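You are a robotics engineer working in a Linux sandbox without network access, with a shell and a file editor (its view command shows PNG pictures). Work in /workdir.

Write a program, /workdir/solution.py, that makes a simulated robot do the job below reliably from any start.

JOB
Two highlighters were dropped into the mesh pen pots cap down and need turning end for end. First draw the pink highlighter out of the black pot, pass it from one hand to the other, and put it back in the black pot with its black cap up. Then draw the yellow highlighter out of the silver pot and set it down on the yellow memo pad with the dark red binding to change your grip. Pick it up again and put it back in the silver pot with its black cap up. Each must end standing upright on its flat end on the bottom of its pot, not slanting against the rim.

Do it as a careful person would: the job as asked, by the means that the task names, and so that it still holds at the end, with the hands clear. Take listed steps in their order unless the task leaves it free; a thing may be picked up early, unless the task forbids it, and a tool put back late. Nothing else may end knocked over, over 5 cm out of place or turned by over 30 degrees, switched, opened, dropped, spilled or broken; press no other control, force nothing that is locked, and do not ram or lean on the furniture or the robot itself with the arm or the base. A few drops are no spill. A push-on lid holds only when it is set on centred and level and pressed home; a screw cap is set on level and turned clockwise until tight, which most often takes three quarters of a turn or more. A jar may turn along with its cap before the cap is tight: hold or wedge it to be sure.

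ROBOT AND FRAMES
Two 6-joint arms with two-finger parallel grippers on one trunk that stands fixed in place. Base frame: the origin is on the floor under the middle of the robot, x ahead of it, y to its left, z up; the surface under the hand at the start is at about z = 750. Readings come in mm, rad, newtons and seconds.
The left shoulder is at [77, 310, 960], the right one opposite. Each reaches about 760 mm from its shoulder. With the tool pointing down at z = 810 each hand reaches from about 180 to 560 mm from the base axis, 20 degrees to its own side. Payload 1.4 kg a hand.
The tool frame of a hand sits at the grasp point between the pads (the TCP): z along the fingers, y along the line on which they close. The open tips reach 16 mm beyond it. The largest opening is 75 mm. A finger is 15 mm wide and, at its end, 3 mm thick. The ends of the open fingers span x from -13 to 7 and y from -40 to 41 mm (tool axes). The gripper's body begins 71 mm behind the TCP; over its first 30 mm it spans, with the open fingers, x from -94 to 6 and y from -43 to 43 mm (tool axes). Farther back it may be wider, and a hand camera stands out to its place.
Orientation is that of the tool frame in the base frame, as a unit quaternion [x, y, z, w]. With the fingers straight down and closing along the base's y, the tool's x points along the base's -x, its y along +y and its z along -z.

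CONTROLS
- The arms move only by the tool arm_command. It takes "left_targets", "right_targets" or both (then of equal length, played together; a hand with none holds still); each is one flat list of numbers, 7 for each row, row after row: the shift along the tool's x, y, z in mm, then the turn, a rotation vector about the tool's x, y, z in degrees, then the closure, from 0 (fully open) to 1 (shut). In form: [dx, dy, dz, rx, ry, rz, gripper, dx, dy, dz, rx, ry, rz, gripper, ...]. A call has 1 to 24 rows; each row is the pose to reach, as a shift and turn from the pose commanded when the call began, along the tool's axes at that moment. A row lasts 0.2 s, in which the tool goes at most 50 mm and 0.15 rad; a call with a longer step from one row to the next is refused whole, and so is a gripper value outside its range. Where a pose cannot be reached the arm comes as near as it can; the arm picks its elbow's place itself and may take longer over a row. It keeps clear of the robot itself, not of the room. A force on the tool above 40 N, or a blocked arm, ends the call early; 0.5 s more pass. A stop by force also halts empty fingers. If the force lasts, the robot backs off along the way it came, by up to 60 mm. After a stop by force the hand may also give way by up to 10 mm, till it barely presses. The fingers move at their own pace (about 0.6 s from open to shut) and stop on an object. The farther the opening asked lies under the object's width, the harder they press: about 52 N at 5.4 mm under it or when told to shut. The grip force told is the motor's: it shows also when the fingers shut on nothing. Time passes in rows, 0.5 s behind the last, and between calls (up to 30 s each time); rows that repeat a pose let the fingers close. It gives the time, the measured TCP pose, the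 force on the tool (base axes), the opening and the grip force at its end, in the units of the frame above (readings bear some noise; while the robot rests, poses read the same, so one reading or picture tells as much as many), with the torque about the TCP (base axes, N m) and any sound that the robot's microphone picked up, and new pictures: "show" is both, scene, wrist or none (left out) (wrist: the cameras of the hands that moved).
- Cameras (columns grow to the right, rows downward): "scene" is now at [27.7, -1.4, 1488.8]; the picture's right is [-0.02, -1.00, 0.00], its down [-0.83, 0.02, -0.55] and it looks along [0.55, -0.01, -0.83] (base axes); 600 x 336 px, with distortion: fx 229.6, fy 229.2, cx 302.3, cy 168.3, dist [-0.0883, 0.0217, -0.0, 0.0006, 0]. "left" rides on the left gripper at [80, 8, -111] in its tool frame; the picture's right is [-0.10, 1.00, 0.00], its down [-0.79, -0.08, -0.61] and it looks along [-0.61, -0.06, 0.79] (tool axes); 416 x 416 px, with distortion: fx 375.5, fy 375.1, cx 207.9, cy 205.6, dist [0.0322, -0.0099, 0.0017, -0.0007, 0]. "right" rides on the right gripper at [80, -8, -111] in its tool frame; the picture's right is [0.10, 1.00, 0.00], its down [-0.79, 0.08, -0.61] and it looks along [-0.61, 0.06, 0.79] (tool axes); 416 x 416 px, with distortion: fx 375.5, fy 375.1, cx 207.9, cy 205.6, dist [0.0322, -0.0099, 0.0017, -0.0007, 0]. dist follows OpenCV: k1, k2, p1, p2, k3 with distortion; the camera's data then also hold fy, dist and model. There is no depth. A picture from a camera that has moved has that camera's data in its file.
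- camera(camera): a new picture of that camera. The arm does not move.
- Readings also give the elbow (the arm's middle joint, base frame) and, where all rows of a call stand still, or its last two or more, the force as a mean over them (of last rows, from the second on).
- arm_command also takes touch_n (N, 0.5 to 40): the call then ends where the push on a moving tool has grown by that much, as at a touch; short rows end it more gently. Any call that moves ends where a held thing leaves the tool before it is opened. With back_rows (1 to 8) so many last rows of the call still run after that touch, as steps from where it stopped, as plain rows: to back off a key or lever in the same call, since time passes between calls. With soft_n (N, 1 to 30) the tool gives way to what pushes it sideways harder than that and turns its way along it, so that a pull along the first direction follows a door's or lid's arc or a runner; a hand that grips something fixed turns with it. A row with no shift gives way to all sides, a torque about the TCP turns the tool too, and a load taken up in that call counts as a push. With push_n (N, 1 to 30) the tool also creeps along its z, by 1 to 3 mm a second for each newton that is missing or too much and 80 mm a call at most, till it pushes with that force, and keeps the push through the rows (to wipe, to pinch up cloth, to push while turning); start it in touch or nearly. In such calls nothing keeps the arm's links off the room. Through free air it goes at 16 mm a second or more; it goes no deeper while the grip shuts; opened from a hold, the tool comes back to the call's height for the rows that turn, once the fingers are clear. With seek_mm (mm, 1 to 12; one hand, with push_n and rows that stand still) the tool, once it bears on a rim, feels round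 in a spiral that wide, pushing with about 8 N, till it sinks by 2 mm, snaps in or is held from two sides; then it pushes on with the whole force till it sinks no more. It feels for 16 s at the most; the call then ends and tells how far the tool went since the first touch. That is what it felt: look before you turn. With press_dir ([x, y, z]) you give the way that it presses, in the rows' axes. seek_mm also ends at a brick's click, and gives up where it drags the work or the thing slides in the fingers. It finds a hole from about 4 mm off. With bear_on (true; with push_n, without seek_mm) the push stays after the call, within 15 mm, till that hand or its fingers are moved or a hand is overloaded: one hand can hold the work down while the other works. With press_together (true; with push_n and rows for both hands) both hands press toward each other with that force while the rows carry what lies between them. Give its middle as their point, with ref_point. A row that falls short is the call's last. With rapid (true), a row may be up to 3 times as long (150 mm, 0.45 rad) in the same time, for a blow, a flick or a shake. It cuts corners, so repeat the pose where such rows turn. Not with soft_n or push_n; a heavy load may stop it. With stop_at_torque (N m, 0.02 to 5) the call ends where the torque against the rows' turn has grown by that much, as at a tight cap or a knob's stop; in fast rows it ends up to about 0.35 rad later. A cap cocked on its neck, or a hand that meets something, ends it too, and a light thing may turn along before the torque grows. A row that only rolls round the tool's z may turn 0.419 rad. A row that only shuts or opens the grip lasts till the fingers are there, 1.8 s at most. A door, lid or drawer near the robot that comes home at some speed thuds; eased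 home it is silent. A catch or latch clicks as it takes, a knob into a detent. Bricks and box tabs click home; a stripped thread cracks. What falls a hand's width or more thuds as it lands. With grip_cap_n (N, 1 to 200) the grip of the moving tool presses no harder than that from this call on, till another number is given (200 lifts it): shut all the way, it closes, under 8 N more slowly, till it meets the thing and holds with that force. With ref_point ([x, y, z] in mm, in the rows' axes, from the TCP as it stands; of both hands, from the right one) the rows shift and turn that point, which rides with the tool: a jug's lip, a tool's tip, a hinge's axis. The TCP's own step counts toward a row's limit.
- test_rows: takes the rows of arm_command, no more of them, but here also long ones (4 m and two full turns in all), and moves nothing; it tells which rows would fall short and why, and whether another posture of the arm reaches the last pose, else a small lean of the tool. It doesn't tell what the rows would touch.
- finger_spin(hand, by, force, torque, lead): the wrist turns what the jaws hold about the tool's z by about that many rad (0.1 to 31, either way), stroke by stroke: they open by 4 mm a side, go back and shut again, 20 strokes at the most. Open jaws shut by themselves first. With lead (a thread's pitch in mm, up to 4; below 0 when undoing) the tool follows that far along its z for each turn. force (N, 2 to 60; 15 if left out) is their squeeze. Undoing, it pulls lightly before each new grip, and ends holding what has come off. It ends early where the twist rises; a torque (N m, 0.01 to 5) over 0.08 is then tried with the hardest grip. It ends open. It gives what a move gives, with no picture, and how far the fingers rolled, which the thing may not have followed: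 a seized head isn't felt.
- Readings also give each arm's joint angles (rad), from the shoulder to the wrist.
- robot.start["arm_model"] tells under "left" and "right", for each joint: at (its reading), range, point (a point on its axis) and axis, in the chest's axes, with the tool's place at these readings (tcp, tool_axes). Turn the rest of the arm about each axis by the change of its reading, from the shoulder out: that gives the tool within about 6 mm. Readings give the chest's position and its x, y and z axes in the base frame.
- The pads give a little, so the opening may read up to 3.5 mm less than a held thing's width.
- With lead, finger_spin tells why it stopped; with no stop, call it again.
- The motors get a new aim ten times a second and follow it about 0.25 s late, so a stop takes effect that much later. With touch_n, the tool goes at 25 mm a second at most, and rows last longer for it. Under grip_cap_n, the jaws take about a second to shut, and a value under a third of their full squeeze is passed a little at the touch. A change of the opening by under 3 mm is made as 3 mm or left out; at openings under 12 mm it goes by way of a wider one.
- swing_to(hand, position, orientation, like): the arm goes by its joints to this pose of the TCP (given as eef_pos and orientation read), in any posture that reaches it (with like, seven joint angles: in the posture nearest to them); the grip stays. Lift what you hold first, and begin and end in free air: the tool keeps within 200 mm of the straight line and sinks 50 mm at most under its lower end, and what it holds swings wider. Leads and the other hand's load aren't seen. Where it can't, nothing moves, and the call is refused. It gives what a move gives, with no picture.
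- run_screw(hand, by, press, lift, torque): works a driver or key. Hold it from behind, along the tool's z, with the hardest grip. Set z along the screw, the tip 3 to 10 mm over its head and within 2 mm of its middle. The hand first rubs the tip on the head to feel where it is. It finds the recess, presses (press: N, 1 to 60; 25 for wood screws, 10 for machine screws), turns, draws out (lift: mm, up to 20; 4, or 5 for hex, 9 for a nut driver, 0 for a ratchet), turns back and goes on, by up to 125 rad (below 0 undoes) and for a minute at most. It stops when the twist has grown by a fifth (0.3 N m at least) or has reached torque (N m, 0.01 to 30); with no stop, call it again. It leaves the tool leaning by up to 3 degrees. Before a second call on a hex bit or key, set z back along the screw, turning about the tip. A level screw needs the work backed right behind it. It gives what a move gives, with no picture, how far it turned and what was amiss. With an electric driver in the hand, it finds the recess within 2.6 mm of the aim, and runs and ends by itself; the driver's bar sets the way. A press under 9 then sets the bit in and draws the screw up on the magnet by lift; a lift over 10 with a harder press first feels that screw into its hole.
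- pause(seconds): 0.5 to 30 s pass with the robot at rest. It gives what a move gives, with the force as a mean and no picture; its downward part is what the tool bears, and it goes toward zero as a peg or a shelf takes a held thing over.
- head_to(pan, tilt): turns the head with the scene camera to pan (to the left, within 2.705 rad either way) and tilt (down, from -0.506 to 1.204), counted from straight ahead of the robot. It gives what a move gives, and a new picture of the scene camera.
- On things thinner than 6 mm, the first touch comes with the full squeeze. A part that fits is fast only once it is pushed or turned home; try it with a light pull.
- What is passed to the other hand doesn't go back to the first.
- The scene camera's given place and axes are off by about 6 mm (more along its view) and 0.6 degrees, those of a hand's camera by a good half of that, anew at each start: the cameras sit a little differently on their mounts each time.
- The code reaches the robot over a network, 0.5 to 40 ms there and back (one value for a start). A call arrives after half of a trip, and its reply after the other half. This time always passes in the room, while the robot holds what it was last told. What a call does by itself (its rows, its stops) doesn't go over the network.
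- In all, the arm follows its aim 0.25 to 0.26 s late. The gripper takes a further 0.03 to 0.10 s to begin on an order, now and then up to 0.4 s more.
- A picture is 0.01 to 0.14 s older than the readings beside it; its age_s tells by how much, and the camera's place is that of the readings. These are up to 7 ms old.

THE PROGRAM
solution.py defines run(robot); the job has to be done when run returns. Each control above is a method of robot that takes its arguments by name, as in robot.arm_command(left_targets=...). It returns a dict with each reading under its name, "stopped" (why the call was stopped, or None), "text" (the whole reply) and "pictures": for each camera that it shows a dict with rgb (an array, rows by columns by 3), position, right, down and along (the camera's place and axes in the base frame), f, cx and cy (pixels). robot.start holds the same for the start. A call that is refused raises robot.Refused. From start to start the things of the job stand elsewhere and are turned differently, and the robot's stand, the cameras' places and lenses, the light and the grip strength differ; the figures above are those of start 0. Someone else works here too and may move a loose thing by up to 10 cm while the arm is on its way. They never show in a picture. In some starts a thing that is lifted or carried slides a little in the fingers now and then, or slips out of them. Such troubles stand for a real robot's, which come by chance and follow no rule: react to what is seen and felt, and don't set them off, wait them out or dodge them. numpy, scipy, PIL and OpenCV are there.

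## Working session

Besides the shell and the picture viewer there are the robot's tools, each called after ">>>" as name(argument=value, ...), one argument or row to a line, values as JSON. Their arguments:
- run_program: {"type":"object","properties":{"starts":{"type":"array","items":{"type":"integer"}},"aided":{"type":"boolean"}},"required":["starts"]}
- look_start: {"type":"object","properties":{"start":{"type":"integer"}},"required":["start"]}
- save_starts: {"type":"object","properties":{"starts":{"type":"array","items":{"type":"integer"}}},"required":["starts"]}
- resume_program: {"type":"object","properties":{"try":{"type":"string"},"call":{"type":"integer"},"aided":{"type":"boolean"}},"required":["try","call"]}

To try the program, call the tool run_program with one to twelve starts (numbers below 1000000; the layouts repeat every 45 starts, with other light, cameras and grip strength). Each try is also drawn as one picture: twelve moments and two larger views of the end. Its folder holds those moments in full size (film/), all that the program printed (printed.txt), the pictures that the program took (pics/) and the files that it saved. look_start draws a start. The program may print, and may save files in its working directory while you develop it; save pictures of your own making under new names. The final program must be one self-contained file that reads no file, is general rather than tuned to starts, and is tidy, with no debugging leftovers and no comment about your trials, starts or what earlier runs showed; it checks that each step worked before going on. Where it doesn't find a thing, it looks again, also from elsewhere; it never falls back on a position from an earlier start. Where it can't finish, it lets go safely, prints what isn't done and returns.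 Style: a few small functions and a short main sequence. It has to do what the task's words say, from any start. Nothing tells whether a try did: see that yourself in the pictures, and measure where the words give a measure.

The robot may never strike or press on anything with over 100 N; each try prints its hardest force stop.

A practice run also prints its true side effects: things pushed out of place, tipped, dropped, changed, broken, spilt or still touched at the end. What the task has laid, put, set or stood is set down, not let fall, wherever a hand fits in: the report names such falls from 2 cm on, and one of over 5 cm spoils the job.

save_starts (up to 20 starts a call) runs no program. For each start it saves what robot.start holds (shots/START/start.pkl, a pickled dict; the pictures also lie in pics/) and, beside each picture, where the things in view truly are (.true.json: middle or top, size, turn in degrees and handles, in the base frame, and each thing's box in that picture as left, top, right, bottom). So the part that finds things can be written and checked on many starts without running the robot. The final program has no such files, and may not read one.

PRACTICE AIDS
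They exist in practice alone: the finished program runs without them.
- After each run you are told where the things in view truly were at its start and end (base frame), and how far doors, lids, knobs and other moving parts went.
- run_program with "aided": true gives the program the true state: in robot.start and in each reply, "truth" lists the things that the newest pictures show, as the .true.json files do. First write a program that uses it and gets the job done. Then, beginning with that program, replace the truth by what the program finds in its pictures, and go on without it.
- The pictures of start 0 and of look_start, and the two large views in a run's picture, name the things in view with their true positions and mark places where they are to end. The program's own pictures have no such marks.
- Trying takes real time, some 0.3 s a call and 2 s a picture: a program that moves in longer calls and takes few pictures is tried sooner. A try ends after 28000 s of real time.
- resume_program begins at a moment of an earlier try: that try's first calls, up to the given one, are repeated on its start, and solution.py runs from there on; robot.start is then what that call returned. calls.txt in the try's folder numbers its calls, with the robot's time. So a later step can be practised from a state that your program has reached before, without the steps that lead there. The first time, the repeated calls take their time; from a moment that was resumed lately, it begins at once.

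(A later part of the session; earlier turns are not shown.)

>>> run_program(
  starts=[53,79,84,86,1017,2018,3019,4020],
)

```text
start 53: the program ran to its end; ended at 412 s after 301 calls; force stops 0; side effects: none; picture: runs/017_start53/film.png
truly, at the start (base frame, mm): highlighter middle [610.0, 258.0, 816.0], turned -163.0 degrees; pen pot top [607.0, 267.0, 754.0], turned -162.0 degrees; highlighter middle [554.0, 3.0, 815.0], turned -19.0 degrees; memo pad middle [457.0, 166.0, 754.0], turned -89.0 degrees; pen pot spare top [550.0, -4.0, 754.0], turned 151.0 degrees; artificial flower bunch middle [357.0, 561.0, 852.0], turned 4.0 degrees; flower pot middle [373.0, 578.0, 781.0], turned 4.0 degrees; marker cap middle [492.0, 565.0, 862.0], turned 83.0 degrees; marker cap middle [506.0, 565.0, 862.0], turned 90.0 degrees; marker cap middle [503.0, 607.0, 861.0], turned 180.0 degrees; black-capped marker middle [493.0, 546.0, 814.0], turned 83.0 degrees; blue-capped marker middle [506.0, 546.0, 814.0], turned 90.0 degrees; pen pot middle [550.0, -4.0, 799.0], turned 151.0 degrees; red-capped marker middle [504.0, 588.0, 814.0], turned 180.0 degrees; highlighter cap middle [542.0, -19.0, 773.0], turned -19.0 degrees; ballpoint cap middle [591.0, 509.0, 865.0], turned 90.0 degrees
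truly, at the end (base frame, mm): highlighter middle [607.0, 273.0, 815.0], turned -139.0 degrees; pen pot top [607.0, 269.0, 754.0], turned -161.0 degrees; highlighter middle [547.0, -5.0, 815.0], turned -69.0 degrees; memo pad middle [454.0, 166.0, 754.0], turned -90.0 degrees; pen pot spare top [549.0, -5.0, 754.0], turned 151.0 degrees; artificial flower bunch middle [357.0, 561.0, 852.0], turned 4.0 degrees; marker cap middle [492.0, 565.0, 862.0], turned 83.0 degrees; marker cap middle [506.0, 565.0, 862.0], turned 90.0 degrees; flower pot middle [373.0, 578.0, 781.0], turned 4.0 degrees; ballpoint cap middle [591.0, 509.0, 865.0], turned 90.0 degrees; highlighter cap middle [607.0, 273.0, 864.0], turned -139.0 degrees; pen stand middle [550.0, 559.0, 791.0], turned 0.0 degrees; pen pot middle [607.0, 269.0, 799.0], turned -161.0 degrees
[192] Setback: the yellow pen is not where it was
[205] Setback: the yellow pen is not where it was
[216] Setback: the yellow pen is not where it was
[299] Both highlighters stand cap up in their pots.

start 79: the program ran to its end; ended at 827 s after 582 calls; force stops 0; side effects: pen pot tipped; pen pot was pushed out of place; picture: runs/017_start79/film.png
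truly, at the start (base frame, mm): highlighter middle [550.0, 256.0, 816.0], turned 135.0 degrees; pen pot top [556.0, 263.0, 754.0], turned 136.0 degrees; highlighter middle [500.0, -88.0, 815.0], turned -169.0 degrees; memo pad middle [563.0, 55.0, 754.0], turned 78.0 degrees; pen pot spare top [500.0, -80.0, 754.0], turned 0.0 degrees; artificial flower bunch middle [357.0, 561.0, 852.0], turned 4.0 degrees; flower pot middle [373.0, 578.0, 781.0], turned 4.0 degrees; marker cap middle [492.0, 565.0, 862.0], turned 83.0 degrees; pen pot middle [500.0, -80.0, 799.0], turned 0.0 degrees; marker cap middle [506.0, 565.0, 862.0], turned 90.0 degrees; highlighter cap middle [500.0, -63.0, 773.0], turned -169.0 degrees; marker cap middle [503.0, 607.0, 861.0], turned 180.0 degrees; black-capped marker middle [493.0, 546.0, 814.0], turned 83.0 degrees; blue-capped marker middle [506.0, 546.0, 814.0], turned 90.0 degrees; red-capped marker middle [504.0, 588.0, 814.0], turned 180.0 degrees; ballpoint cap middle [591.0, 509.0, 865.0], turned 90.0 degrees
truly, at the end (base frame, mm): highlighter middle [325.0, 73.0, 757.0], turned -147.0 degrees; pen pot top [559.0, 102.0, 798.0], turned -170.0 degrees; highlighter middle [500.0, -88.0, 815.0], turned -169.0 degrees; memo pad middle [563.0, 55.0, 754.0], turned 78.0 degrees; pen pot spare top [500.0, -80.0, 754.0], turned 0.0 degrees; artificial flower bunch middle [357.0, 561.0, 852.0], turned 4.0 degrees; marker cap middle [492.0, 565.0, 862.0], turned 83.0 degrees; marker cap middle [506.0, 565.0, 862.0], turned 90.0 degrees; flower pot middle [373.0, 578.0, 781.0], turned 4.0 degrees; marker cap middle [503.0, 607.0, 861.0], turned 180.0 degrees; ballpoint cap middle [591.0, 509.0, 865.0], turned 90.0 degrees; ballpoint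 cap middle [611.0, 509.0, 865.0], turned 22.0 degrees; red-capped marker middle [504.0, 588.0, 814.0], turned 180.0 degrees; pen stand middle [550.0, 559.0, 791.0], turned 0.0 degrees; pen pot middle [500.0, -80.0, 799.0], turned 0.0 degrees
[123] Setback: no sign of: black pot
[140] Setback: there is no way to get a view
[174] Setback: no sign of: black pot
[211] Setback: no sign of: black pot
[247] Setback: no sign of: black pot
[282] Setback: no sign of: black pot
[299] Setback: there is no way to get a view
[314] Setback: there is no way to get a view
[348] Setback: no sign of: black pot
[365] Setback: there is no way to get a view
[400] Setback: no sign of: black pot
[436] Setback: no sign of: black pot
[474] Setback: no sign of: black pot
[478] Setback: there is no way to get a view
[480] Setback: there is no way to get a view
[482] Setback: there is no way to get a view
[484] Setback: there is no way to get a view
[502] Setback: there is no way to get a view
[507] Setback: there is no way to get a view
[509] Setback: there is no way to get a view
[511] Setback: there is no way to get a view
[513] Setback: there is no way to get a view
[515] Setback: there is no way to get a view
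[517] Setback: there is no way to get a view
[532] Setback: there is no way to get a view
[567] Setback: no sign of: black pot
[572] Setback: there is no way to get a view
[574] Setback: there is no way to get a view
[574] Stopped, as there were too many setbacks. Not turned over: the pink and the yellow highlighter.

start 84: the program ran to its end; ended at 940 s after 688 calls; force stops 0; side effects: pen pot was pushed out of place; picture: runs/017_start84/film.png
truly, at the start (base frame, mm): highlighter middle [521.0, 265.0, 816.0], turned 0.0 degrees; pen pot top [521.0, 256.0, 754.0], turned 1.0 degrees; highlighter middle [500.0, -88.0, 815.0], turned -169.0 degrees; memo pad middle [554.0, 30.0, 754.0], turned 88.0 degrees; artificial flower bunch middle [357.0, 561.0, 852.0], turned 4.0 degrees; flower pot middle [373.0, 578.0, 781.0], turned 4.0 degrees; marker cap middle [492.0, 565.0, 862.0], turned 83.0 degrees; marker cap middle [506.0, 565.0, 862.0], turned 90.0 degrees; pen pot middle [500.0, -80.0, 799.0], turned 0.0 degrees; marker cap middle [503.0, 607.0, 861.0], turned 180.0 degrees; black-capped marker middle [493.0, 546.0, 814.0], turned 83.0 degrees; highlighter cap middle [500.0, -63.0, 773.0], turned -169.0 degrees; blue-capped marker middle [506.0, 546.0, 814.0], turned 90.0 degrees; red-capped marker middle [504.0, 588.0, 814.0], turned 180.0 degrees; ballpoint cap middle [591.0, 509.0, 865.0], turned 90.0 degrees; ballpoint cap middle [591.0, 545.0, 862.0], turned 89.0 degrees
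truly, at the end (base frame, mm): highlighter middle [425.0, 160.0, 758.0], turned 141.0 degrees; pen pot top [518.0, 292.0, 754.0], turned -108.0 degrees; highlighter middle [500.0, -88.0, 815.0], turned -169.0 degrees; memo pad middle [554.0, 30.0, 754.0], turned 88.0 degrees; artificial flower bunch middle [357.0, 561.0, 852.0], turned 4.0 degrees; marker cap middle [492.0, 565.0, 862.0], turned 83.0 degrees; pen pot middle [518.0, 292.0, 799.0], turned -108.0 degrees; flower pot middle [373.0, 578.0, 781.0], turned 4.0 degrees; red-capped marker middle [504.0, 588.0, 814.0], turned 180.0 degrees; pen stand middle [550.0, 559.0, 791.0], turned 0.0 degrees; highlighter cap middle [394.0, 122.0, 758.0], turned 141.0 degrees; pen pot middle [500.0, -80.0, 799.0], turned 0.0 degrees; tumbler middle [625.0, -600.0, 795.0], turned 0.0 degrees
[94] Setback: the black pot has been moved
[519] Setback: right arm: the pen slipped out
[542] Setback: right arm: the pen slipped out
[654] Setback: right arm: the pen slipped out
[680] Stopped, as there were too many setbacks. Not turned over: the pink and the yellow highlighter.

start 86: the program ran to its end; ended at 1415 s after 908 calls; force stops 0; side effects: pen pot tipped; pen pot was pushed out of place; pen pot was dropped, not set down; picture: runs/017_start86/film.png
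truly, at the start (base frame, mm): highlighter middle [508.0, 306.0, 816.0], turned 9.0 degrees; pen pot top [510.0, 297.0, 754.0], turned 9.0 degrees; highlighter middle [478.0, -87.0, 815.0], turned -172.0 degrees; memo pad middle [392.0, 87.0, 754.0], turned 159.0 degrees; artificial flower bunch middle [357.0, 561.0, 852.0], turned 4.0 degrees; flower pot middle [373.0, 578.0, 781.0], turned 4.0 degrees; pen pot middle [479.0, -79.0, 799.0], turned -3.0 degrees; marker cap middle [492.0, 565.0, 862.0], turned 83.0 degrees; highlighter cap middle [480.0, -62.0, 773.0], turned -172.0 degrees; marker cap middle [506.0, 565.0, 862.0], turned 90.0 degrees; marker cap middle [503.0, 607.0, 861.0], turned 180.0 degrees; black-capped marker middle [493.0, 546.0, 814.0], turned 83.0 degrees; blue-capped marker middle [506.0, 546.0, 814.0], turned 90.0 degrees; red-capped marker middle [504.0, 588.0, 814.0], turned 180.0 degrees; ballpoint cap middle [591.0, 509.0, 865.0], turned 90.0 degrees; ballpoint cap middle [591.0, 545.0, 862.0], turned 89.0 degrees
truly, at the end (base frame, mm): highlighter middle [360.0, -176.0, 758.0], turned -109.0 degrees; pen pot top [735.0, -93.0, 790.0], turned -72.0 degrees; highlighter middle [478.0, -87.0, 815.0], turned -172.0 degrees; memo pad middle [392.0, 87.0, 754.0], turned 159.0 degrees; pen pot spare top [479.0, -79.0, 754.0], turned -3.0 degrees; artificial flower bunch middle [357.0, 561.0, 852.0], turned 4.0 degrees; flower pot middle [373.0, 578.0, 781.0], turned 4.0 degrees; highlighter cap middle [407.0, -192.0, 758.0], turned -109.0 degrees; marker cap middle [503.0, 607.0, 861.0], turned 180.0 degrees; blue-capped marker middle [506.0, 546.0, 814.0], turned 90.0 degrees; ballpoint cap middle [591.0, 509.0, 865.0], turned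 90.0 degrees; ballpoint cap middle [611.0, 509.0, 865.0], turned 22.0 degrees; ballpoint cap middle [591.0, 545.0, 862.0], turned 89.0 degrees; ballpoint cap middle [614.0, 545.0, 862.0], turned 8.0 degrees; pen stand middle [550.0, 559.0, 791.0], turned 0.0 degrees; pen pot middle [479.0, -79.0, 799.0], turned -3.0 degrees
[123] Setback: no sign of: black pot
[144] Setback: there is no way to get a view
[182] Setback: no sign of: black pot
[199] Setback: there is no way to get a view
[232] Setback: no sign of: black pot
[252] Setback: there is no way to get a view
[288] Setback: no sign of: black pot
[308] Setback: there is no way to get a view
[344] Setback: no sign of: black pot
[381] Setback: no sign of: black pot
[398] Setback: there is no way to get a view
[416] Setback: there is no way to get a view
[451] Setback: no sign of: black pot
[471] Setback: there is no way to get a view
[507] Setback: no sign of: black pot
[543] Setback: no sign of: black pot
[578] Setback: no sign of: black pot
[595] Setback: there is no way to get a view
[613] Setback: there is no way to get a view
[652] Setback: no sign of: black pot
[672] Setback: there is no way to get a view
[708] Setback: no sign of: black pot
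[728] Setback: there is no way to get a view
[748] Setback: there is no way to get a view
[787] Setback: no sign of: black pot
[824] Setback: no sign of: black pot
[861] Setback: no sign of: black pot
[899] Setback: no sign of: black pot
[899] Stopped, as there were too many setbacks. Not turned over: the pink and the yellow highlighter.

start 1017: the program ran to its end; ended at 297 s after 217 calls; force stops 0; side effects: none; picture: runs/017_start1017/film.png
truly, at the start (base frame, mm): highlighter middle [482.0, 198.0, 816.0], turned 77.0 degrees; pen pot top [491.0, 196.0, 754.0], turned 78.0 degrees; highlighter middle [450.0, -138.0, 815.0], turned -169.0 degrees; memo pad middle [340.0, 66.0, 754.0], turned 108.0 degrees; artificial flower bunch middle [307.0, 511.0, 852.0], turned 4.0 degrees; marker cap middle [442.0, 515.0, 862.0], turned 83.0 degrees; flower pot middle [323.0, 528.0, 781.0], turned 4.0 degrees; marker cap middle [456.0, 515.0, 862.0], turned 90.0 degrees; marker cap middle [453.0, 557.0, 861.0], turned 180.0 degrees; pen pot middle [450.0, -130.0, 799.0], turned 0.0 degrees; black-capped marker middle [443.0, 496.0, 814.0], turned 83.0 degrees; highlighter cap middle [450.0, -113.0, 773.0], turned -169.0 degrees; blue-capped marker middle [456.0, 496.0, 814.0], turned 90.0 degrees; red-capped marker middle [454.0, 538.0, 814.0], turned 180.0 degrees; ballpoint cap middle [541.0, 459.0, 865.0], turned 90.0 degrees; ballpoint cap middle [541.0, 495.0, 862.0], turned 89.0 degrees
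truly, at the end (base frame, mm): highlighter middle [491.0, 197.0, 815.0], turned 44.0 degrees; highlighter middle [448.0, -130.0, 815.0], turned 7.0 degrees; memo pad middle [340.0, 66.0, 754.0], turned 108.0 degrees; pen pot spare top [450.0, -130.0, 754.0], turned 0.0 degrees; artificial flower bunch middle [307.0, 511.0, 852.0], turned 4.0 degrees; marker cap middle [442.0, 515.0, 862.0], turned 83.0 degrees; marker cap middle [453.0, 557.0, 861.0], turned 180.0 degrees; ballpoint cap middle [541.0, 459.0, 865.0], turned 90.0 degrees; flower pot middle [323.0, 528.0, 781.0], turned 4.0 degrees; ballpoint cap middle [541.0, 495.0, 862.0], turned 89.0 degrees; highlighter cap middle [491.0, 197.0, 864.0], turned 44.0 degrees; ballpoint cap middle [561.0, 459.0, 865.0], turned 22.0 degrees; red-capped marker middle [454.0, 538.0, 814.0], turned 180.0 degrees; ballpoint cap middle [564.0, 495.0, 862.0], turned 8.0 degrees; highlighter cap middle [448.0, -130.0, 864.0], turned 7.0 degrees; pen stand middle [500.0, 509.0, 791.0], turned 0.0 degrees
[215] Both highlighters stand cap up in their pots.

start 2018: the program ran to its end; ended at 1036 s after 734 calls; force stops 0; side effects: pen pot tipped; pen pot was pushed out of place; picture: runs/017_start2018/film.png
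truly, at the start (base frame, mm): highlighter middle [533.0, 253.0, 816.0], turned -65.0 degrees; pen pot top [525.0, 249.0, 754.0], turned -65.0 degrees; highlighter middle [466.0, -116.0, 815.0], turned 179.0 degrees; memo pad middle [306.0, -73.0, 754.0], turned 96.0 degrees; artificial flower bunch middle [307.0, 511.0, 852.0], turned 4.0 degrees; flower pot middle [323.0, 528.0, 781.0], turned 4.0 degrees; marker cap middle [442.0, 515.0, 862.0], turned 83.0 degrees; marker cap middle [456.0, 515.0, 862.0], turned 90.0 degrees; marker cap middle [453.0, 557.0, 861.0], turned 180.0 degrees; black-capped marker middle [443.0, 496.0, 814.0], turned 83.0 degrees; blue-capped marker middle [456.0, 496.0, 814.0], turned 90.0 degrees; red-capped marker middle [454.0, 538.0, 814.0], turned 180.0 degrees; pen pot middle [468.0, -108.0, 799.0], turned -11.0 degrees; highlighter cap middle [471.0, -91.0, 773.0], turned 179.0 degrees; ballpoint cap middle [541.0, 459.0, 865.0], turned 90.0 degrees; ballpoint cap middle [541.0, 495.0, 862.0], turned 89.0 degrees
truly, at the end (base frame, mm): highlighter middle [345.0, -244.0, 758.0], turned -165.0 degrees; pen pot top [665.0, 259.0, 790.0], turned -93.0 degrees; highlighter middle [466.0, -116.0, 815.0], turned 179.0 degrees; memo pad middle [306.0, -73.0, 754.0], turned 96.0 degrees; pen pot spare top [468.0, -108.0, 754.0], turned -11.0 degrees; artificial flower bunch middle [307.0, 511.0, 852.0], turned 4.0 degrees; marker cap middle [442.0, 515.0, 862.0], turned 83.0 degrees; marker cap middle [456.0, 515.0, 862.0], turned 90.0 degrees; marker cap middle [453.0, 557.0, 861.0], turned 180.0 degrees; black-capped marker middle [443.0, 496.0, 814.0], turned 83.0 degrees; ballpoint cap middle [541.0, 459.0, 865.0], turned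 90.0 degrees; blue-capped marker middle [456.0, 496.0, 814.0], turned 90.0 degrees; highlighter cap middle [358.0, -291.0, 758.0], turned -165.0 degrees; flower pot middle [323.0, 528.0, 781.0], turned 4.0 degrees; ballpoint cap middle [541.0, 495.0, 862.0], turned 89.0 degrees; ballpoint cap middle [561.0, 459.0, 865.0], turned 22.0 degrees
[131] Setback: no sign of: black pot
[165] Setback: right arm: the pen slipped out
[199] Setback: there is no way to get a view
[235] Setback: no sign of: black pot
[252] Setback: there is no way to get a view
[287] Setback: no sign of: black pot
[326] Setback: no sign of: black pot
[374] Setback: there is no way to get a view
[408] Setback: no sign of: black pot
[425] Setback: there is no way to get a view
[440] Setback: there is no way to get a view
[478] Setback: no sign of: black pot
[533] Setback: there is no way to get a view
[559] Setback: there is no way to get a view
[594] Setback: no sign of: black pot
[611] Setback: there is no way to get a view
[626] Setback: there is no way to get a view
[663] Setback: no sign of: black pot
[712] Setback: there is no way to get a view
[727] Setback: there is no way to get a view
[727] Stopped, as there were too many setbacks. Not turned over: the pink and the yellow highlighter.

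start 3019: the program ran to its end; ended at 396 s after 288 calls; force stops 0; side effects: none; picture: runs/017_start3019/film.png
truly, at the start (base frame, mm): highlighter middle [417.0, 222.0, 816.0], turned 67.0 degrees; pen pot top [425.0, 219.0, 754.0], turned 67.0 degrees; highlighter middle [378.0, -75.0, 815.0], turned 18.0 degrees; memo pad middle [280.0, 152.0, 754.0], turned -86.0 degrees; pen pot spare top [379.0, -83.0, 754.0], turned -173.0 degrees; pen pot middle [425.0, 219.0, 799.0], turned 67.0 degrees; pen pot middle [379.0, -83.0, 799.0], turned -173.0 degrees; highlighter cap middle [440.0, 213.0, 773.0], turned 67.0 degrees; highlighter cap middle [381.0, -100.0, 773.0], turned 18.0 degrees; ballpoint cap middle [491.0, 509.0, 865.0], turned 90.0 degrees; ballpoint cap middle [511.0, 509.0, 865.0], turned 22.0 degrees; marker cap middle [392.0, 565.0, 862.0], turned 83.0 degrees; artificial flower bunch middle [257.0, 561.0, 852.0], turned 4.0 degrees; marker cap middle [406.0, 565.0, 862.0], turned 90.0 degrees; black-capped marker middle [393.0, 546.0, 814.0], turned 83.0 degrees; blue-capped marker middle [406.0, 546.0, 814.0], turned 90.0 degrees
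truly, at the end (base frame, mm): highlighter middle [429.0, 215.0, 815.0], turned 104.0 degrees; pen pot top [425.0, 219.0, 754.0], turned 67.0 degrees; highlighter middle [381.0, -84.0, 815.0], turned -49.0 degrees; memo pad middle [280.0, 152.0, 754.0], turned -86.0 degrees; pen pot spare top [379.0, -83.0, 754.0], turned -172.0 degrees; highlighter cap middle [429.0, 215.0, 864.0], turned 104.0 degrees; artificial flower bunch middle [257.0, 561.0, 852.0], turned 4.0 degrees; marker cap middle [392.0, 565.0, 862.0], turned 83.0 degrees; marker cap middle [406.0, 565.0, 862.0], turned 90.0 degrees; ballpoint cap middle [491.0, 545.0, 862.0], turned 89.0 degrees; black-capped marker middle [393.0, 546.0, 814.0], turned 83.0 degrees; blue-capped marker middle [406.0, 546.0, 814.0], turned 90.0 degrees; marker cap middle [403.0, 607.0, 861.0], turned 180.0 degrees; pen pot middle [425.0, 219.0, 799.0], turned 67.0 degrees; red-capped marker middle [404.0, 588.0, 814.0], turned 180.0 degrees; flower pot middle [273.0, 578.0, 781.0], turned 4.0 degrees
[135] Setback: there is no way to set the yellow pen down
[153] Setback: there is no way to set the yellow pen down
[189] Setback: right arm: the pen slipped out
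[286] Both highlighters stand cap up in their pots.

start 4020: the program ran to its end; ended at 822 s after 562 calls; force stops 0; side effects: none; picture: runs/017_start4020/film.png
truly, at the start (base frame, mm): highlighter middle [546.0, 105.0, 816.0], turned -148.0 degrees; pen pot top [541.0, 113.0, 754.0], turned -148.0 degrees; highlighter middle [530.0, -43.0, 815.0], turned -35.0 degrees; memo pad middle [389.0, 131.0, 754.0], turned -96.0 degrees; pen pot middle [524.0, -49.0, 799.0], turned 135.0 degrees; highlighter cap middle [512.0, -61.0, 773.0], turned -35.0 degrees; pen pot middle [541.0, 113.0, 799.0], turned -148.0 degrees; highlighter cap middle [532.0, 126.0, 773.0], turned -148.0 degrees; artificial flower bunch middle [357.0, 561.0, 852.0], turned 4.0 degrees
truly, at the end (base frame, mm): highlighter middle [539.0, 112.0, 815.0], turned 133.0 degrees; pen pot top [541.0, 113.0, 754.0], turned -148.0 degrees; highlighter middle [530.0, -43.0, 815.0], turned -35.0 degrees; memo pad middle [389.0, 131.0, 754.0], turned -96.0 degrees; pen pot spare top [524.0, -49.0, 754.0], turned 135.0 degrees; artificial flower bunch middle [357.0, 561.0, 852.0], turned 4.0 degrees; flower pot middle [373.0, 578.0, 781.0], turned 4.0 degrees; ballpoint cap middle [591.0, 509.0, 865.0], turned 90.0 degrees; ballpoint cap middle [611.0, 509.0, 865.0], turned 22.0 degrees; ballpoint cap middle [614.0, 545.0, 862.0], turned 8.0 degrees; highlighter cap middle [539.0, 112.0, 864.0], turned 133.0 degrees; pen stand middle [550.0, 559.0, 791.0], turned 0.0 degrees; pen pot middle [541.0, 113.0, 799.0], turned -148.0 degrees
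[123] Setback: the yellow pen is not where it was
[138] Setback: the yellow pen is not where it was
[153] Setback: the yellow pen is not where it was
[168] Setback: the yellow pen is not where it was
[183] Setback: the yellow pen is not where it was
[198] Setback: the yellow pen is not where it was
[213] Setback: the yellow pen is not where it was
[228] Setback: the yellow pen is not where it was
[243] Setback: the yellow pen is not where it was
[258] Setback: the yellow pen is not where it was
[273] Setback: the yellow pen is not where it was
[288] Setback: the yellow pen is not where it was
[303] Setback: the yellow pen is not where it was
[318] Setback: the yellow pen is not where it was
[333] Setback: the yellow pen is not where it was
[348] Setback: the yellow pen is not where it was
[363] Setback: the yellow pen is not where it was
[378] Setback: the yellow pen is not where it was
[393] Setback: the yellow pen is not where it was
[408] Setback: the yellow pen is not where it was
[423] Setback: the yellow pen is not where it was
[438] Setback: the yellow pen is not where it was
[453] Setback: the yellow pen is not where it was
[468] Setback: the yellow pen is not where it was
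[483] Setback: the yellow pen is not where it was
[498] Setback: the yellow pen is not where it was
[513] Setback: the yellow pen is not where it was
[528] Setback: the yellow pen is not where it was
[543] Setback: the yellow pen is not where it was
[558] Setback: the yellow pen is not where it was
[560] Stopped, as there were too many setbacks. Not turned over: the yellow highlighter.
```

```bash
cd /workdir && for s in 79 84 86 2018; do echo == $s; sed -n '/CAL /,$p' runs/017_start$s/trace.txt | awk '/Setback/{n++} n<1' | cut -c1-170 | head -48; done
```

```text
== 79
[44 59s] CAL left [-0.2  0.9  0.5  1.5  0.4  0.1 -0.3] [ 1.5  0.5 -0.5] [ 0.  -0.6 -0.  -0.1  0. ] right [ 0.4  0.5 -0.1  0.7  0.6  2.1 -0.6] [-1.5 -0.5 -1. ] [-0.2 -0.4 
[44 59s] LOCATE pink
[49 65s]  fit 14 black pot share 0.63 moved [-0.1  1.2 -1.6  0.2  0.1 -0.1] [549.9 266.2 748.4]
[52 70s]  fit 15 black pot share 0.76 moved [-0.3  2.2 -0.8  0.4  0.   0.1] [549.7 267.2 749.2]
[52 70s]  fit 16 pink share 0.61 moved [-1.5 -1.1 -0.  -0.1  0.  -0. ] mid[543.4 260.5 811.7] ax[ 34.3  37.5 -86.1] tilt 149.5
[52 70s] PICK pink
[52 70s]  plan grip the pink pen 5.4 [0, 24, 28]
[52 70s] CLOSE_ON left alpha 40.0 skew 0.0 end [-5.4  0.  -3.7] flat mid[543.4 260.5 812.4] ax[ 34.3  37.5 -86.1] tilt 149.5
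[55 74s]  fit 18 pink share 0.37 moved [-1.1 -1.2  1.9  0.  -0.1  0. ] mid[545.3 263.1 812.2] ax[ 34.2  37.4 -86.2] tilt 149.6
[55 74s]  fit 19 pink share 0.39 moved [-1.7  8.3  4.   0.  -0.   0. ] mid[551.7 257.9 807.8] ax[ 34.2  37.3 -86.2] tilt 149.6
[58 78s]  glide left miss [ 1.4 -1.2  0.4 -0.   0.7  0. ] tol 3 at [504.4 249.2 883.8]
[59 79s]  fit 20 pink share 0.38 moved [-1.5 -1.5  3.  -0.  -0.   0. ] mid[544.7 262.8 811.5] ax[ 34.2  37.3 -86.2] tilt 149.6
[59 79s]  fit 21 pink share 0.40 moved [-1.   4.2  1.5  0.  -0.1 -0. ] mid[547.7 259.8 809.7] ax[ 34.1  37.3 -86.3] tilt 149.6
[62 82s]  glide left miss [ 0.3 -0.1 -0.6 -0.3  0.2  0.2] tol 1.5 at [523.7 242.6 861.7]
[63 83s]  fit 22 pink share 0.28 moved [ 0.3 -0.6  2.7 -0.   0.   0. ] mid[544.  262.3 811.3] ax[ 34.2  37.3 -86.2] tilt 149.6
[63 83s]  fit 23 pink share 0.29 moved [-0.9  4.3  0.9  0.  -0.1 -0. ] mid[547.  259.2 810. ] ax[ 34.1  37.3 -86.3] tilt 149.6
[65 85s]  glide left miss [ 0.3 -0.  -0.2 -0.  -0.3 -0. ] tol 1.3 at [523.1 242.1 861.4]
[66 86s]  grip left 0.0 gap 15.7
[68 90s]  glide left miss [-1.7  2.6 -4.8  0.6 -1.7  0.3] tol 10 at [508.5 224.6 975.3]
[68 90s] HAND_OVER left pink
[68 90s]  plan pass the pen 9.5 [0]
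[70 94s] CLOSE_ON right alpha 90.0 skew 0.0 end [-12.   0.   4.] cap mid[468.1 -93.6 955.5] ax[ 14.3 -84.5 -51.5] tilt 121.0
[74 99s]  fit 24 pink share 0.32 moved [ 0.   1.  -3.8 -0.7  1.8  0.1] mid[462.8 -87.8 953.4] ax[ 10.4 -84.5 -52.5] tilt 121.7
[74 99s]  fit 26 pink share 0.32 moved [ 0.   1.  -3.8 -0.7  1.8  0.1] mid[462.8 -87.8 953.4] ax[ 10.4 -84.5 -52.5] tilt 121.7
[74 99s]  held left alpha 41.8 skew 0.7 end [-7.8  1.  -6.6] flat
[75 101s]  glide right miss [-1.2 -0.8  2.2  0.1 -0.1 -0.1] tol 3 at [ 462.  -150.1  954. ]
[77 103s]  fit 28 pink share 0.37 moved [ 1.1  1.1  0.5  0.  -1.   0.1] mid[462.5 -87.7 952.3] ax[ 12.  -84.  -52.9] tilt 121.9
[77 103s]  fit 30 pink share 0.39 moved [ 1.1  1.1 -2.5 -0.1 -1.   0.1] mid[462.5 -87.6 952.1] ax[ 12. -84. -53.] tilt 122.0
[77 103s]  held left alpha 40.8 skew 0.7 end [-6.7  2.1 -7. ] flat
[79 106s]  glide right miss [-0.1 -0.1  0.3  0.1  0.1  0.1] tol 1.5 at [ 468.  -133.7  927.9]
[81 107s]  fit 32 pink share 0.42 moved [-0.6  0.6  0.6  0.1  0.1  0.1] mid[463.2 -88.1 952.4] ax[ 12.  -84.2 -52.6] tilt 121.7
[81 107s]  fit 34 pink share 0.38 moved [ 0.1  2.6 -5.6 -0.4 -0.2  0.2] mid[463.  -88.2 952.9] ax[ 12.2 -83.7 -53.4] tilt 122.3
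[81 107s]  held left alpha 40.9 skew 0.6 end [-6.7  2.7 -6.2] flat
[85 112s]  glide right miss [ 0.4 -0.7  0.3  0.2  0.   0.1] tol 1.3 at [ 468.7 -134.3  928.2]
[86 113s]  grip right 0.0 gap 14.0
[87 114s]  grip left 50.0 gap 49.7
[88 115s]  glide left miss [ 1.8  3.2 -0.4 -0.6  0.2  0.1] tol 10 at [ 403.6   -8.6 1024.3]
[90 118s] STAND right pink
[95 126s]  match black pot 0.18 NONE
[95 126s] LOCATE black pot
[100 136s]  match black pot 0.14 NONE
[103 140s]  match black pot 0.33 NONE
[104 142s]  match black pot 0.30 NONE
[105 144s]  match black pot 0.33 NONE
[105 144s]  plan get a view 13.3 [3715]
[108 148s]  match black pot 0.15 NONE
[111 151s]  match black pot 0.22 NONE
[114 154s]  match black pot 0.24 NONE
== 84
[45 61s] CAL left [ 0.3  1.   0.1  0.5 -0.4  2.2 -0.2] [-1.9  3.7 -0.4] [-0.  -0.7 -0.2 -0.2 -0.1] right [-0.5  0.3  0.2  1.9 -1.7  0.8  0.2] [ 1.9 -3.7 -1.7] [-0.7 -0.2 
[45 61s] LOCATE pink
[50 67s]  fit 14 black pot share 0.80 moved [ 0.8  0.8 -0.9  0.6  0.4 -0.2] [515.8 255.8 749.1]
[53 72s]  fit 15 black pot share 0.67 moved [-3.6 -0.4  1.1  0.1 -0.3 -0.1] [516.4 254.6 751.1]
[53 72s]  fit 16 pink share 0.66 moved [-0.4  2.   0.5  0.3 -0.2  0. ] mid[515.1 262.1 811.9] ax[  2.5 -49.6 -86.8] tilt 150.3
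[53 72s] PICK pink
[53 72s]  plan grip the pink pen 2.7 [0, 28, 6]
[53 72s] CLOSE_ON left alpha 60.0 skew 0.0 end [-7.7  0.  -1. ] flat mid[515.1 262.1 812.8] ax[  2.5 -49.6 -86.8] tilt 150.3
[56 78s]  fit 18 pink share 0.42 moved [-0.2  0.5  3.2  0.   0.  -0. ] mid[514.4 263.  812. ] ax[  2.5 -49.6 -86.8] tilt 150.2
[56 78s]  fit 19 pink share 0.43 moved [-2.8 -4.9  0.4  0.1  0.1 -0. ] mid[519.2 265.4 810.3] ax[  2.6 -49.8 -86.7] tilt 150.1
[57 80s]  glide left miss [-2.  -0.8  1.   0.6 -0.3 -0.2] tol 3 at [488.2 284.9 881.8]
[58 80s]  fit 20 pink share 0.36 moved [-1.3  0.7  2.7  0.   0.  -0. ] mid[514.2 263.5 812.1] ax[  2.6 -49.6 -86.8] tilt 150.2
[58 80s]  fit 21 pink share 0.44 moved [-2.9 -5.1 -0.2  0.1  0.1 -0. ] mid[519.2 266.3 810.9] ax[  2.7 -49.8 -86.7] tilt 150.1
[62 85s]  glide left miss [-0.6 -0.1  0.5  0.2 -0.3  0.2] tol 1.5 at [510.2 290.4 862.4]
[63 86s]  fit 22 pink share 0.31 moved [ 1.5 -1.1  1.7  0.   0.   0. ] mid[514.9 262.1 811. ] ax[  2.6 -49.7 -86.7] tilt 150.2
[63 86s]  fit 23 pink share 0.34 moved [-1.7 -3.1 -0.5  0.   0.1 -0. ] mid[517.9 263.9 810.6] ax[  2.7 -49.8 -86.7] tilt 150.1
[65 88s]  glide left miss [ 0.7  0.3  0.5 -0.1  0.1 -0. ] tol 1.3 at [510.9 289.1 861.2]
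[66 90s]  grip left 0.0 gap 14.2
[67 92s]  glide left miss [-1.8  0.4 -1.  -0.  -0.1 -0.1] tol 10 at [510.2 312.2 975.3]
[67 92s] HAND_OVER left pink
[67 92s]  plan pass the pen 6.8 [0]
[69 96s] CLOSE_ON right alpha 75.0 skew 0.0 end [-11.6   0.    0.6] cap mid[479.5 123.4 970.7] ax[ -3.3 -90.5  42.4] tilt 64.9
[73 101s]  fit 24 pink share 0.36 moved [ 1.2 -0.8 -0.7  0.2  1.  -0.1] mid[480.8 125.4 972.5] ax[ -3.8 -90.2  43.1] tilt 64.5
[73 101s]  fit 26 pink share 0.33 moved [ 1.4 -0.9 -0.4 -0.  -1.2 -0.1] mid[480.6 125.4 972.4] ax[ -4.2 -90.   43.4] tilt 64.3
[73 101s]  held left alpha 61.0 skew -0.2 end [-7.7 -0.8 -2.4] flat
[75 104s]  glide right miss [ 1.8 -1.9 -0.6  0.2 -0.3  0.1] tol 3 at [ 446.5   74.3 1004.1]
[77 106s]  fit 28 pink share 0.39 moved [-0.9 -0.4  1.6  0.2 -0.6 -0. ] mid[481.8 123.4 972.1] ax[ -3.1 -90.5  42.4] tilt 64.9
[77 106s]  fit 30 pink share 0.39 moved [-0.9 -0.4  1.6  0.2 -0.6 -0. ] mid[481.8 123.4 972.1] ax[ -3.1 -90.5  42.4] tilt 64.9
[77 106s]  held left alpha 60.4 skew -0.4 end [-6.7 -1.2 -0.8] flat
[79 109s]  glide right miss [-0.5 -0.1  0.4 -0.1 -0.   0.2] tol 1.5 at [476.6  75.6 995.2]
[81 110s]  fit 32 pink share 0.39 moved [ 0.6 -0.4 -0.6 -0.2 -0.1 -0. ] mid[481.8 124.2 972.3] ax[ -3.4 -90.6  42.2] tilt 65.0
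[81 110s]  fit 34 pink share 0.39 moved [ 0.6 -0.4 -0.6 -0.2 -0.1 -0. ] mid[481.8 124.2 972.3] ax[ -3.4 -90.6  42.2] tilt 65.0
[81 110s]  held left alpha 60.4 skew -0.2 end [-6.9 -1.6 -1.7] flat
[84 114s]  glide right miss [-0.6 -0.2  0.4 -0.1 -0.1  0.1] tol 1.3 at [476.5  76.4 995.4]
[85 115s]  grip right 0.0 gap 13.8
[86 116s]  grip left 50.0 gap 49.5
[87 118s]  glide left miss [ 1.5 -1.5 -2.3  0.4  0.2  0.4] tol 10 at [461.9 237.2 989.3]
[89 122s] STAND right pink
[94 128s]  fit 36 black pot share 0.80 moved [ 1.8  1.2 -0.2  0.4 -0.  -0. ] [516.8 291.2 749.8]
== 86
[44 59s] CAL left [ 0.1  0.8 -0.1 -3.8 -3.9 -8.6  0.2] [-2.1 -1.9 -0.4] [ 0.4 -0.9 -0.1 -0.3  0.2] right [-0.8  0.6  0.2  0.3  2.2 -0.7  0.5] [ 2.1  1.9 -0.7] [-0.3 -0.5 
[44 59s] LOCATE pink
[49 64s]  fit 14 black pot share 0.78 moved [-1.3  1.6 -0.3  0.5  0.3  0. ] [523.7 286.6 749.7]
[52 68s]  fit 15 black pot share 0.73 moved [-1.  -2.4  0.5  0.3  0.4  0.1] [524.  287.6 750.5]
[52 68s]  fit 16 pink share 0.76 moved [ 0.7  0.4  0.9  0.1 -0.2  0. ] mid[523.4 293.8 812.3] ax[  8.1 -48.3 -87.2] tilt 150.7
[52 68s] PICK pink
[52 68s]  plan grip the pink pen 8.2 [0, 28, 6]
[52 68s] CLOSE_ON left alpha 60.0 skew 0.0 end [-7.7  0.  -1. ] flat mid[523.4 293.8 813. ] ax[  8.1 -48.3 -87.2] tilt 150.7
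[55 72s]  fit 18 pink share 0.42 moved [-1.5  1.   1.9  0.   0.1 -0. ] mid[522.4 294.  810.6] ax[  8.2 -48.4 -87.1] tilt 150.6
[55 72s]  fit 19 pink share 0.43 moved [-2.7 -4.8  0.5  0.   0.1 -0. ] mid[526.8 296.8 808.9] ax[  8.3 -48.5 -87.1] tilt 150.6
[57 75s]  glide left miss [ 0.4  1.6  0.4 -0.3  0.   0.1] tol 3 at [493.9 312.2 880.6]
[58 76s]  fit 20 pink share 0.44 moved [-1.1  0.5 -0.8  0.1  0.1 -0. ] mid[521.7 295.1 810.8] ax[  8.3 -48.5 -87.1] tilt 150.5
[58 76s]  fit 21 pink share 0.44 moved [-2.6 -4.7 -0.3  0.1  0.1 -0. ] mid[526.  298.1 809.8] ax[  8.4 -48.7 -87. ] tilt 150.4
[61 80s]  glide left miss [ 0.8  1.1  0.4 -0.1  0.1  0. ] tol 1.5 at [514.7 321.1 861.3]
[62 80s]  fit 22 pink share 0.32 moved [-2.   0.5  3.5  0.   0.  -0. ] mid[521.9 294.9 810.4] ax[  8.4 -48.5 -87.1] tilt 150.5
[62 80s]  fit 23 pink share 0.38 moved [-2.3 -4.4 -0.7  0.   0.1 -0. ] mid[525.8 297.9 809.9] ax[  8.4 -48.6 -87. ] tilt 150.4
[64 83s]  glide left miss [ 0.2 -0.9  0.3  0.3 -0.2  0.2] tol 1.3 at [514.8 320.9 860.8]
[65 84s]  grip left 0.0 gap 15.0
[67 87s]  glide left miss [-3.1 -1.8 -3.4 -0.  -0.4 -0.2] tol 10 at [510.  342.8 973.2]
[67 87s] HAND_OVER left pink
[67 87s]  plan pass the pen 11.9 [0]
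[70 94s] CLOSE_ON right alpha 90.0 skew 0.0 end [-12.   0.   4.] cap mid[453.  -59.8 971.5] ax[ 89.8 -40.9 -16.4] tilt 99.4
[74 98s]  fit 24 pink share 0.26 moved [-1.2 -0.9 -3.5  0.7  1.6 -0.1] mid[449.  -54.3 960.4] ax[ 90.6 -37.  -20.5] tilt 101.8
[74 98s]  fit 26 pink share 0.26 moved [-1.2 -0.7 -3.7  0.7  3.5 -0.1] mid[449.  -54.3 960.6] ax[ 90.2 -38.  -20.5] tilt 101.8
[74 98s]  held left alpha 61.6 skew -0.7 end [-11.3  -0.9  -1.7] flat
[75 100s]  glide right miss [-0.6  1.5  1.2 -0.2  0.  -0.2] tol 3 at [ 487.2 -103.5  963.2]
[77 102s]  fit 28 pink share 0.31 moved [-0.4 -0.5  0.7 -0.1  0.7 -0. ] mid[449.7 -54.2 960. ] ax[ 91.1 -36.  -20.2] tilt 101.6
[77 102s]  fit 30 pink share 0.32 moved [-0.6 -0.7 -2.5 -0.2  5.1 -0.1] mid[450.  -53.9 959.9] ax[ 90.7 -36.9 -20.1] tilt 101.6
[77 102s]  held left alpha 62.3 skew -0.6 end [-10.9  -1.4  -1. ] flat
[80 106s]  glide right miss [ 0.8 -1.   0.1 -0.   0.3  0.4] tol 1.5 at [496.3 -76.5 951. ]
[82 107s]  fit 32 pink share 0.36 moved [ 0.7  0.1  0.4 -0.1 -0.1  0. ] mid[450.4 -53.7 960.2] ax[ 91.1 -36.1 -20. ] tilt 101.6
[82 107s]  fit 34 pink share 0.36 moved [-0.8 -2.6 -3.  -0.   4.9 -0.2] mid[450.1 -54.  960.4] ax[ 91.  -36.1 -20.1] tilt 101.6
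[82 107s]  held left alpha 62.2 skew -0.5 end [-10.2  -1.3  -1.5] flat
[83 108s]  glide right miss [-0.1  0.7  0.3 -0.2  0.2 -0.1] tol 1.3 at [496.9 -76.1 951.3]
[84 110s]  grip right 0.0 gap 14.0
[85 111s]  grip left 50.0 gap 49.7
[86 112s]  glide left miss [-0.3  1.9  0.2  0.  -0.1  0.2] tol 10 at [396.   42.3 986.5]
[89 118s] STAND right pink
[91 122s]  plan get a view 13.9 [361]
[94 125s]  match black pot 0.17 NONE
[94 125s] LOCATE black pot
[99 134s]  match black pot 0.09 NONE
[102 138s]  match black pot 0.36 NONE
[103 140s]  match black pot 0.31 NONE
[104 142s]  match black pot 0.36 NONE
[107 147s]  match black pot 0.32 NONE
[107 147s]  plan get a view 12.0 [1996]
[111 154s]  match black pot 0.26 NONE
== 2018
[44 61s] CAL left [ 0.1  0.6  0.9 -0.7  1.9 -4.  -0. ] [-0.5 -4.5 -0. ] [ 0.4 -1.1 -0.3 -0.2  0. ] right [-0.2  0.5 -0.1  0.2  0.2 -0.8  0.7] [ 0.5  4.5 -0.3] [-0.5 -0.2 
[44 61s] LOCATE pink
[49 68s]  fit 14 black pot share 0.74 moved [ 0.5 -1.1  0.7  0.6 -0.5 -0.6] [525.5 253.9 750.7]
[52 72s]  fit 15 black pot share 0.78 moved [-1.7 -0.7  0.7  0.6  0.   0.1] [523.3 254.3 750.7]
[52 72s]  fit 16 pink share 0.70 moved [-0.  -0.4  0.4  0.   0.  -0. ] mid[530.7 256.6 812.1] ax[-45.3 -22.5 -86.3] tilt 149.6
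[52 72s] PICK pink
[52 72s]  plan grip the pink pen 3.4 [0, 28, 5]
[52 72s] CLOSE_ON left alpha 60.0 skew 0.0 end [-7.7  0.  -1. ] flat mid[530.7 256.6 812.5] ax[-45.3 -22.5 -86.3] tilt 149.6
[55 77s]  fit 18 pink share 0.44 moved [-1.6  1.7  3.6 -0.  -0.  -0. ] mid[530.5 256.8 811.8] ax[-45.2 -22.5 -86.3] tilt 149.7
[55 77s]  fit 19 pink share 0.44 moved [ 0.1  0.2 -0.   0.  -0.  -0. ] mid[530.4 256.9 811.9] ax[-45.2 -22.5 -86.3] tilt 149.7
[56 79s]  glide left miss [-2.1  0.9  1.3 -0.2 -0.2  0.4] tol 3 at [538.9 285.7 883.5]
[57 80s]  fit 20 pink share 0.38 moved [-1.4  1.   1.5 -0.  -0.  -0. ] mid[529.4 255.5 811.1] ax[-45.2 -22.4 -86.3] tilt 149.7
[57 80s]  fit 21 pink share 0.38 moved [-0.5 -0.7  0.  -0.   0.   0. ] mid[530.1 255.  810.8] ax[-45.2 -22.4 -86.3] tilt 149.7
[62 86s]  glide left miss [-0.2  0.   0.3  0.6 -0.2 -0.2] tol 1.5 at [552.8 269.6 861.4]
[63 86s]  fit 22 pink share 0.26 moved [-1.7  1.3 -0.1  0.   0.  -0. ] mid[529.5 255.6 811.2] ax[-45.2 -22.5 -86.3] tilt 149.7
[63 86s]  fit 23 pink share 0.23 moved [-1.  -1.4 -0.2 -0.   0.   0. ] mid[531.  254.8 810.9] ax[-45.2 -22.4 -86.3] tilt 149.7
[68 92s]  glide left miss [ 0.1  0.   0.   0.8 -0.2 -0.2] tol 1.3 at [552.8 269.7 861.4]
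[69 93s]  grip left 0.0 gap 14.2
[70 95s]  glide left miss [-2.1 -0.1 -0.2  0.4 -0.3 -0.2] tol 10 at [573.3 279.9 974.9]
[70 95s] HAND_OVER left pink
[70 95s]  plan pass the pen 7.9 [0]
[72 100s] CLOSE_ON right alpha 75.0 skew 0.0 end [-11.6   0.    0.6] cap mid[441.  120.2 959.7] ax[ 17.5 -90.4  39.1] tilt 67.0
[76 105s]  fit 24 pink share 0.38 moved [-1.8 -0.4 -3.4  0.4  1.1 -0. ] mid[441.4 122.5 956. ] ax[ 17.9 -89.8  40.3] tilt 66.3
[76 105s]  fit 26 pink share 0.38 moved [-1.8 -0.4 -3.4  0.4  1.1 -0. ] mid[441.4 122.5 956. ] ax[ 17.9 -89.8  40.3] tilt 66.3
[76 105s]  held left alpha 61.1 skew -0.4 end [-11.5  -0.4  -1.2] flat
[78 108s]  glide right miss [-0.1 -0.9 -0.3  0.2 -0.1 -0.1] tol 3 at [421.2  65.8 990.1]
[80 109s]  fit 28 pink share 0.40 moved [-1.  -0.6  1.2  0.   0.3 -0. ] mid[441.9 121.3 955.4] ax[ 17.8 -89.6  40.7] tilt 66.0
[80 109s]  fit 30 pink share 0.39 moved [-1.2 -0.7 -1.8  0.   0.4 -0. ] mid[441.9 121.3 955.4] ax[ 17.8 -89.5  40.9] tilt 65.9
[80 109s]  held left alpha 61.4 skew -0.4 end [-10.9  -1.1   0.2] flat
[84 114s]  glide right miss [ 0.4 -1.1 -0.5  0.1 -0.1 -0.3] tol 1.5 at [447.9  73.4 978.2]
[86 116s]  fit 32 pink share 0.46 moved [-0.4 -0.7  0.4  0.1 -0.3 -0. ] mid[442.9 120.9 955.1] ax[ 18.1 -89.7  40.3] tilt 66.2
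[86 116s]  fit 34 pink share 0.45 moved [-0.5 -0.9 -5.5  0.1 -0.3 -0. ] mid[443.1 120.8 955.1] ax[ 18.1 -89.7  40.3] tilt 66.2
[86 116s]  held left alpha 61.1 skew -0.5 end [-10.7  -1.8   0.8] flat
[89 119s]  glide right miss [-0.1 -0.1  0.3 -0.2 -0.1  0.1] tol 1.3 at [449.1  72.9 977.7]
[90 120s]  grip right 0.0 gap 13.9
[91 122s]  grip left 50.0 gap 50.5
[92 123s]  glide left miss [ 1.7 -1.8 -1.2  0.4  0.4  0.2] tol 10 at [406.2 227.7 982.3]
[94 127s] STAND right pink
[99 133s]  match black pot 0.25 NONE
[99 133s] LOCATE black pot
[104 141s]  match black pot 0.23 NONE
[107 145s]  match black pot 0.46 NONE
[108 147s]  match black pot 0.44 NONE
[109 149s]  match black pot 0.47 NONE
[112 153s]  match black pot 0.16 NONE
[115 156s]  match black pot 0.23 NONE
[118 159s]  match black pot 0.24 NONE
[118 159s]  plan get a view 13.5 [565]
```

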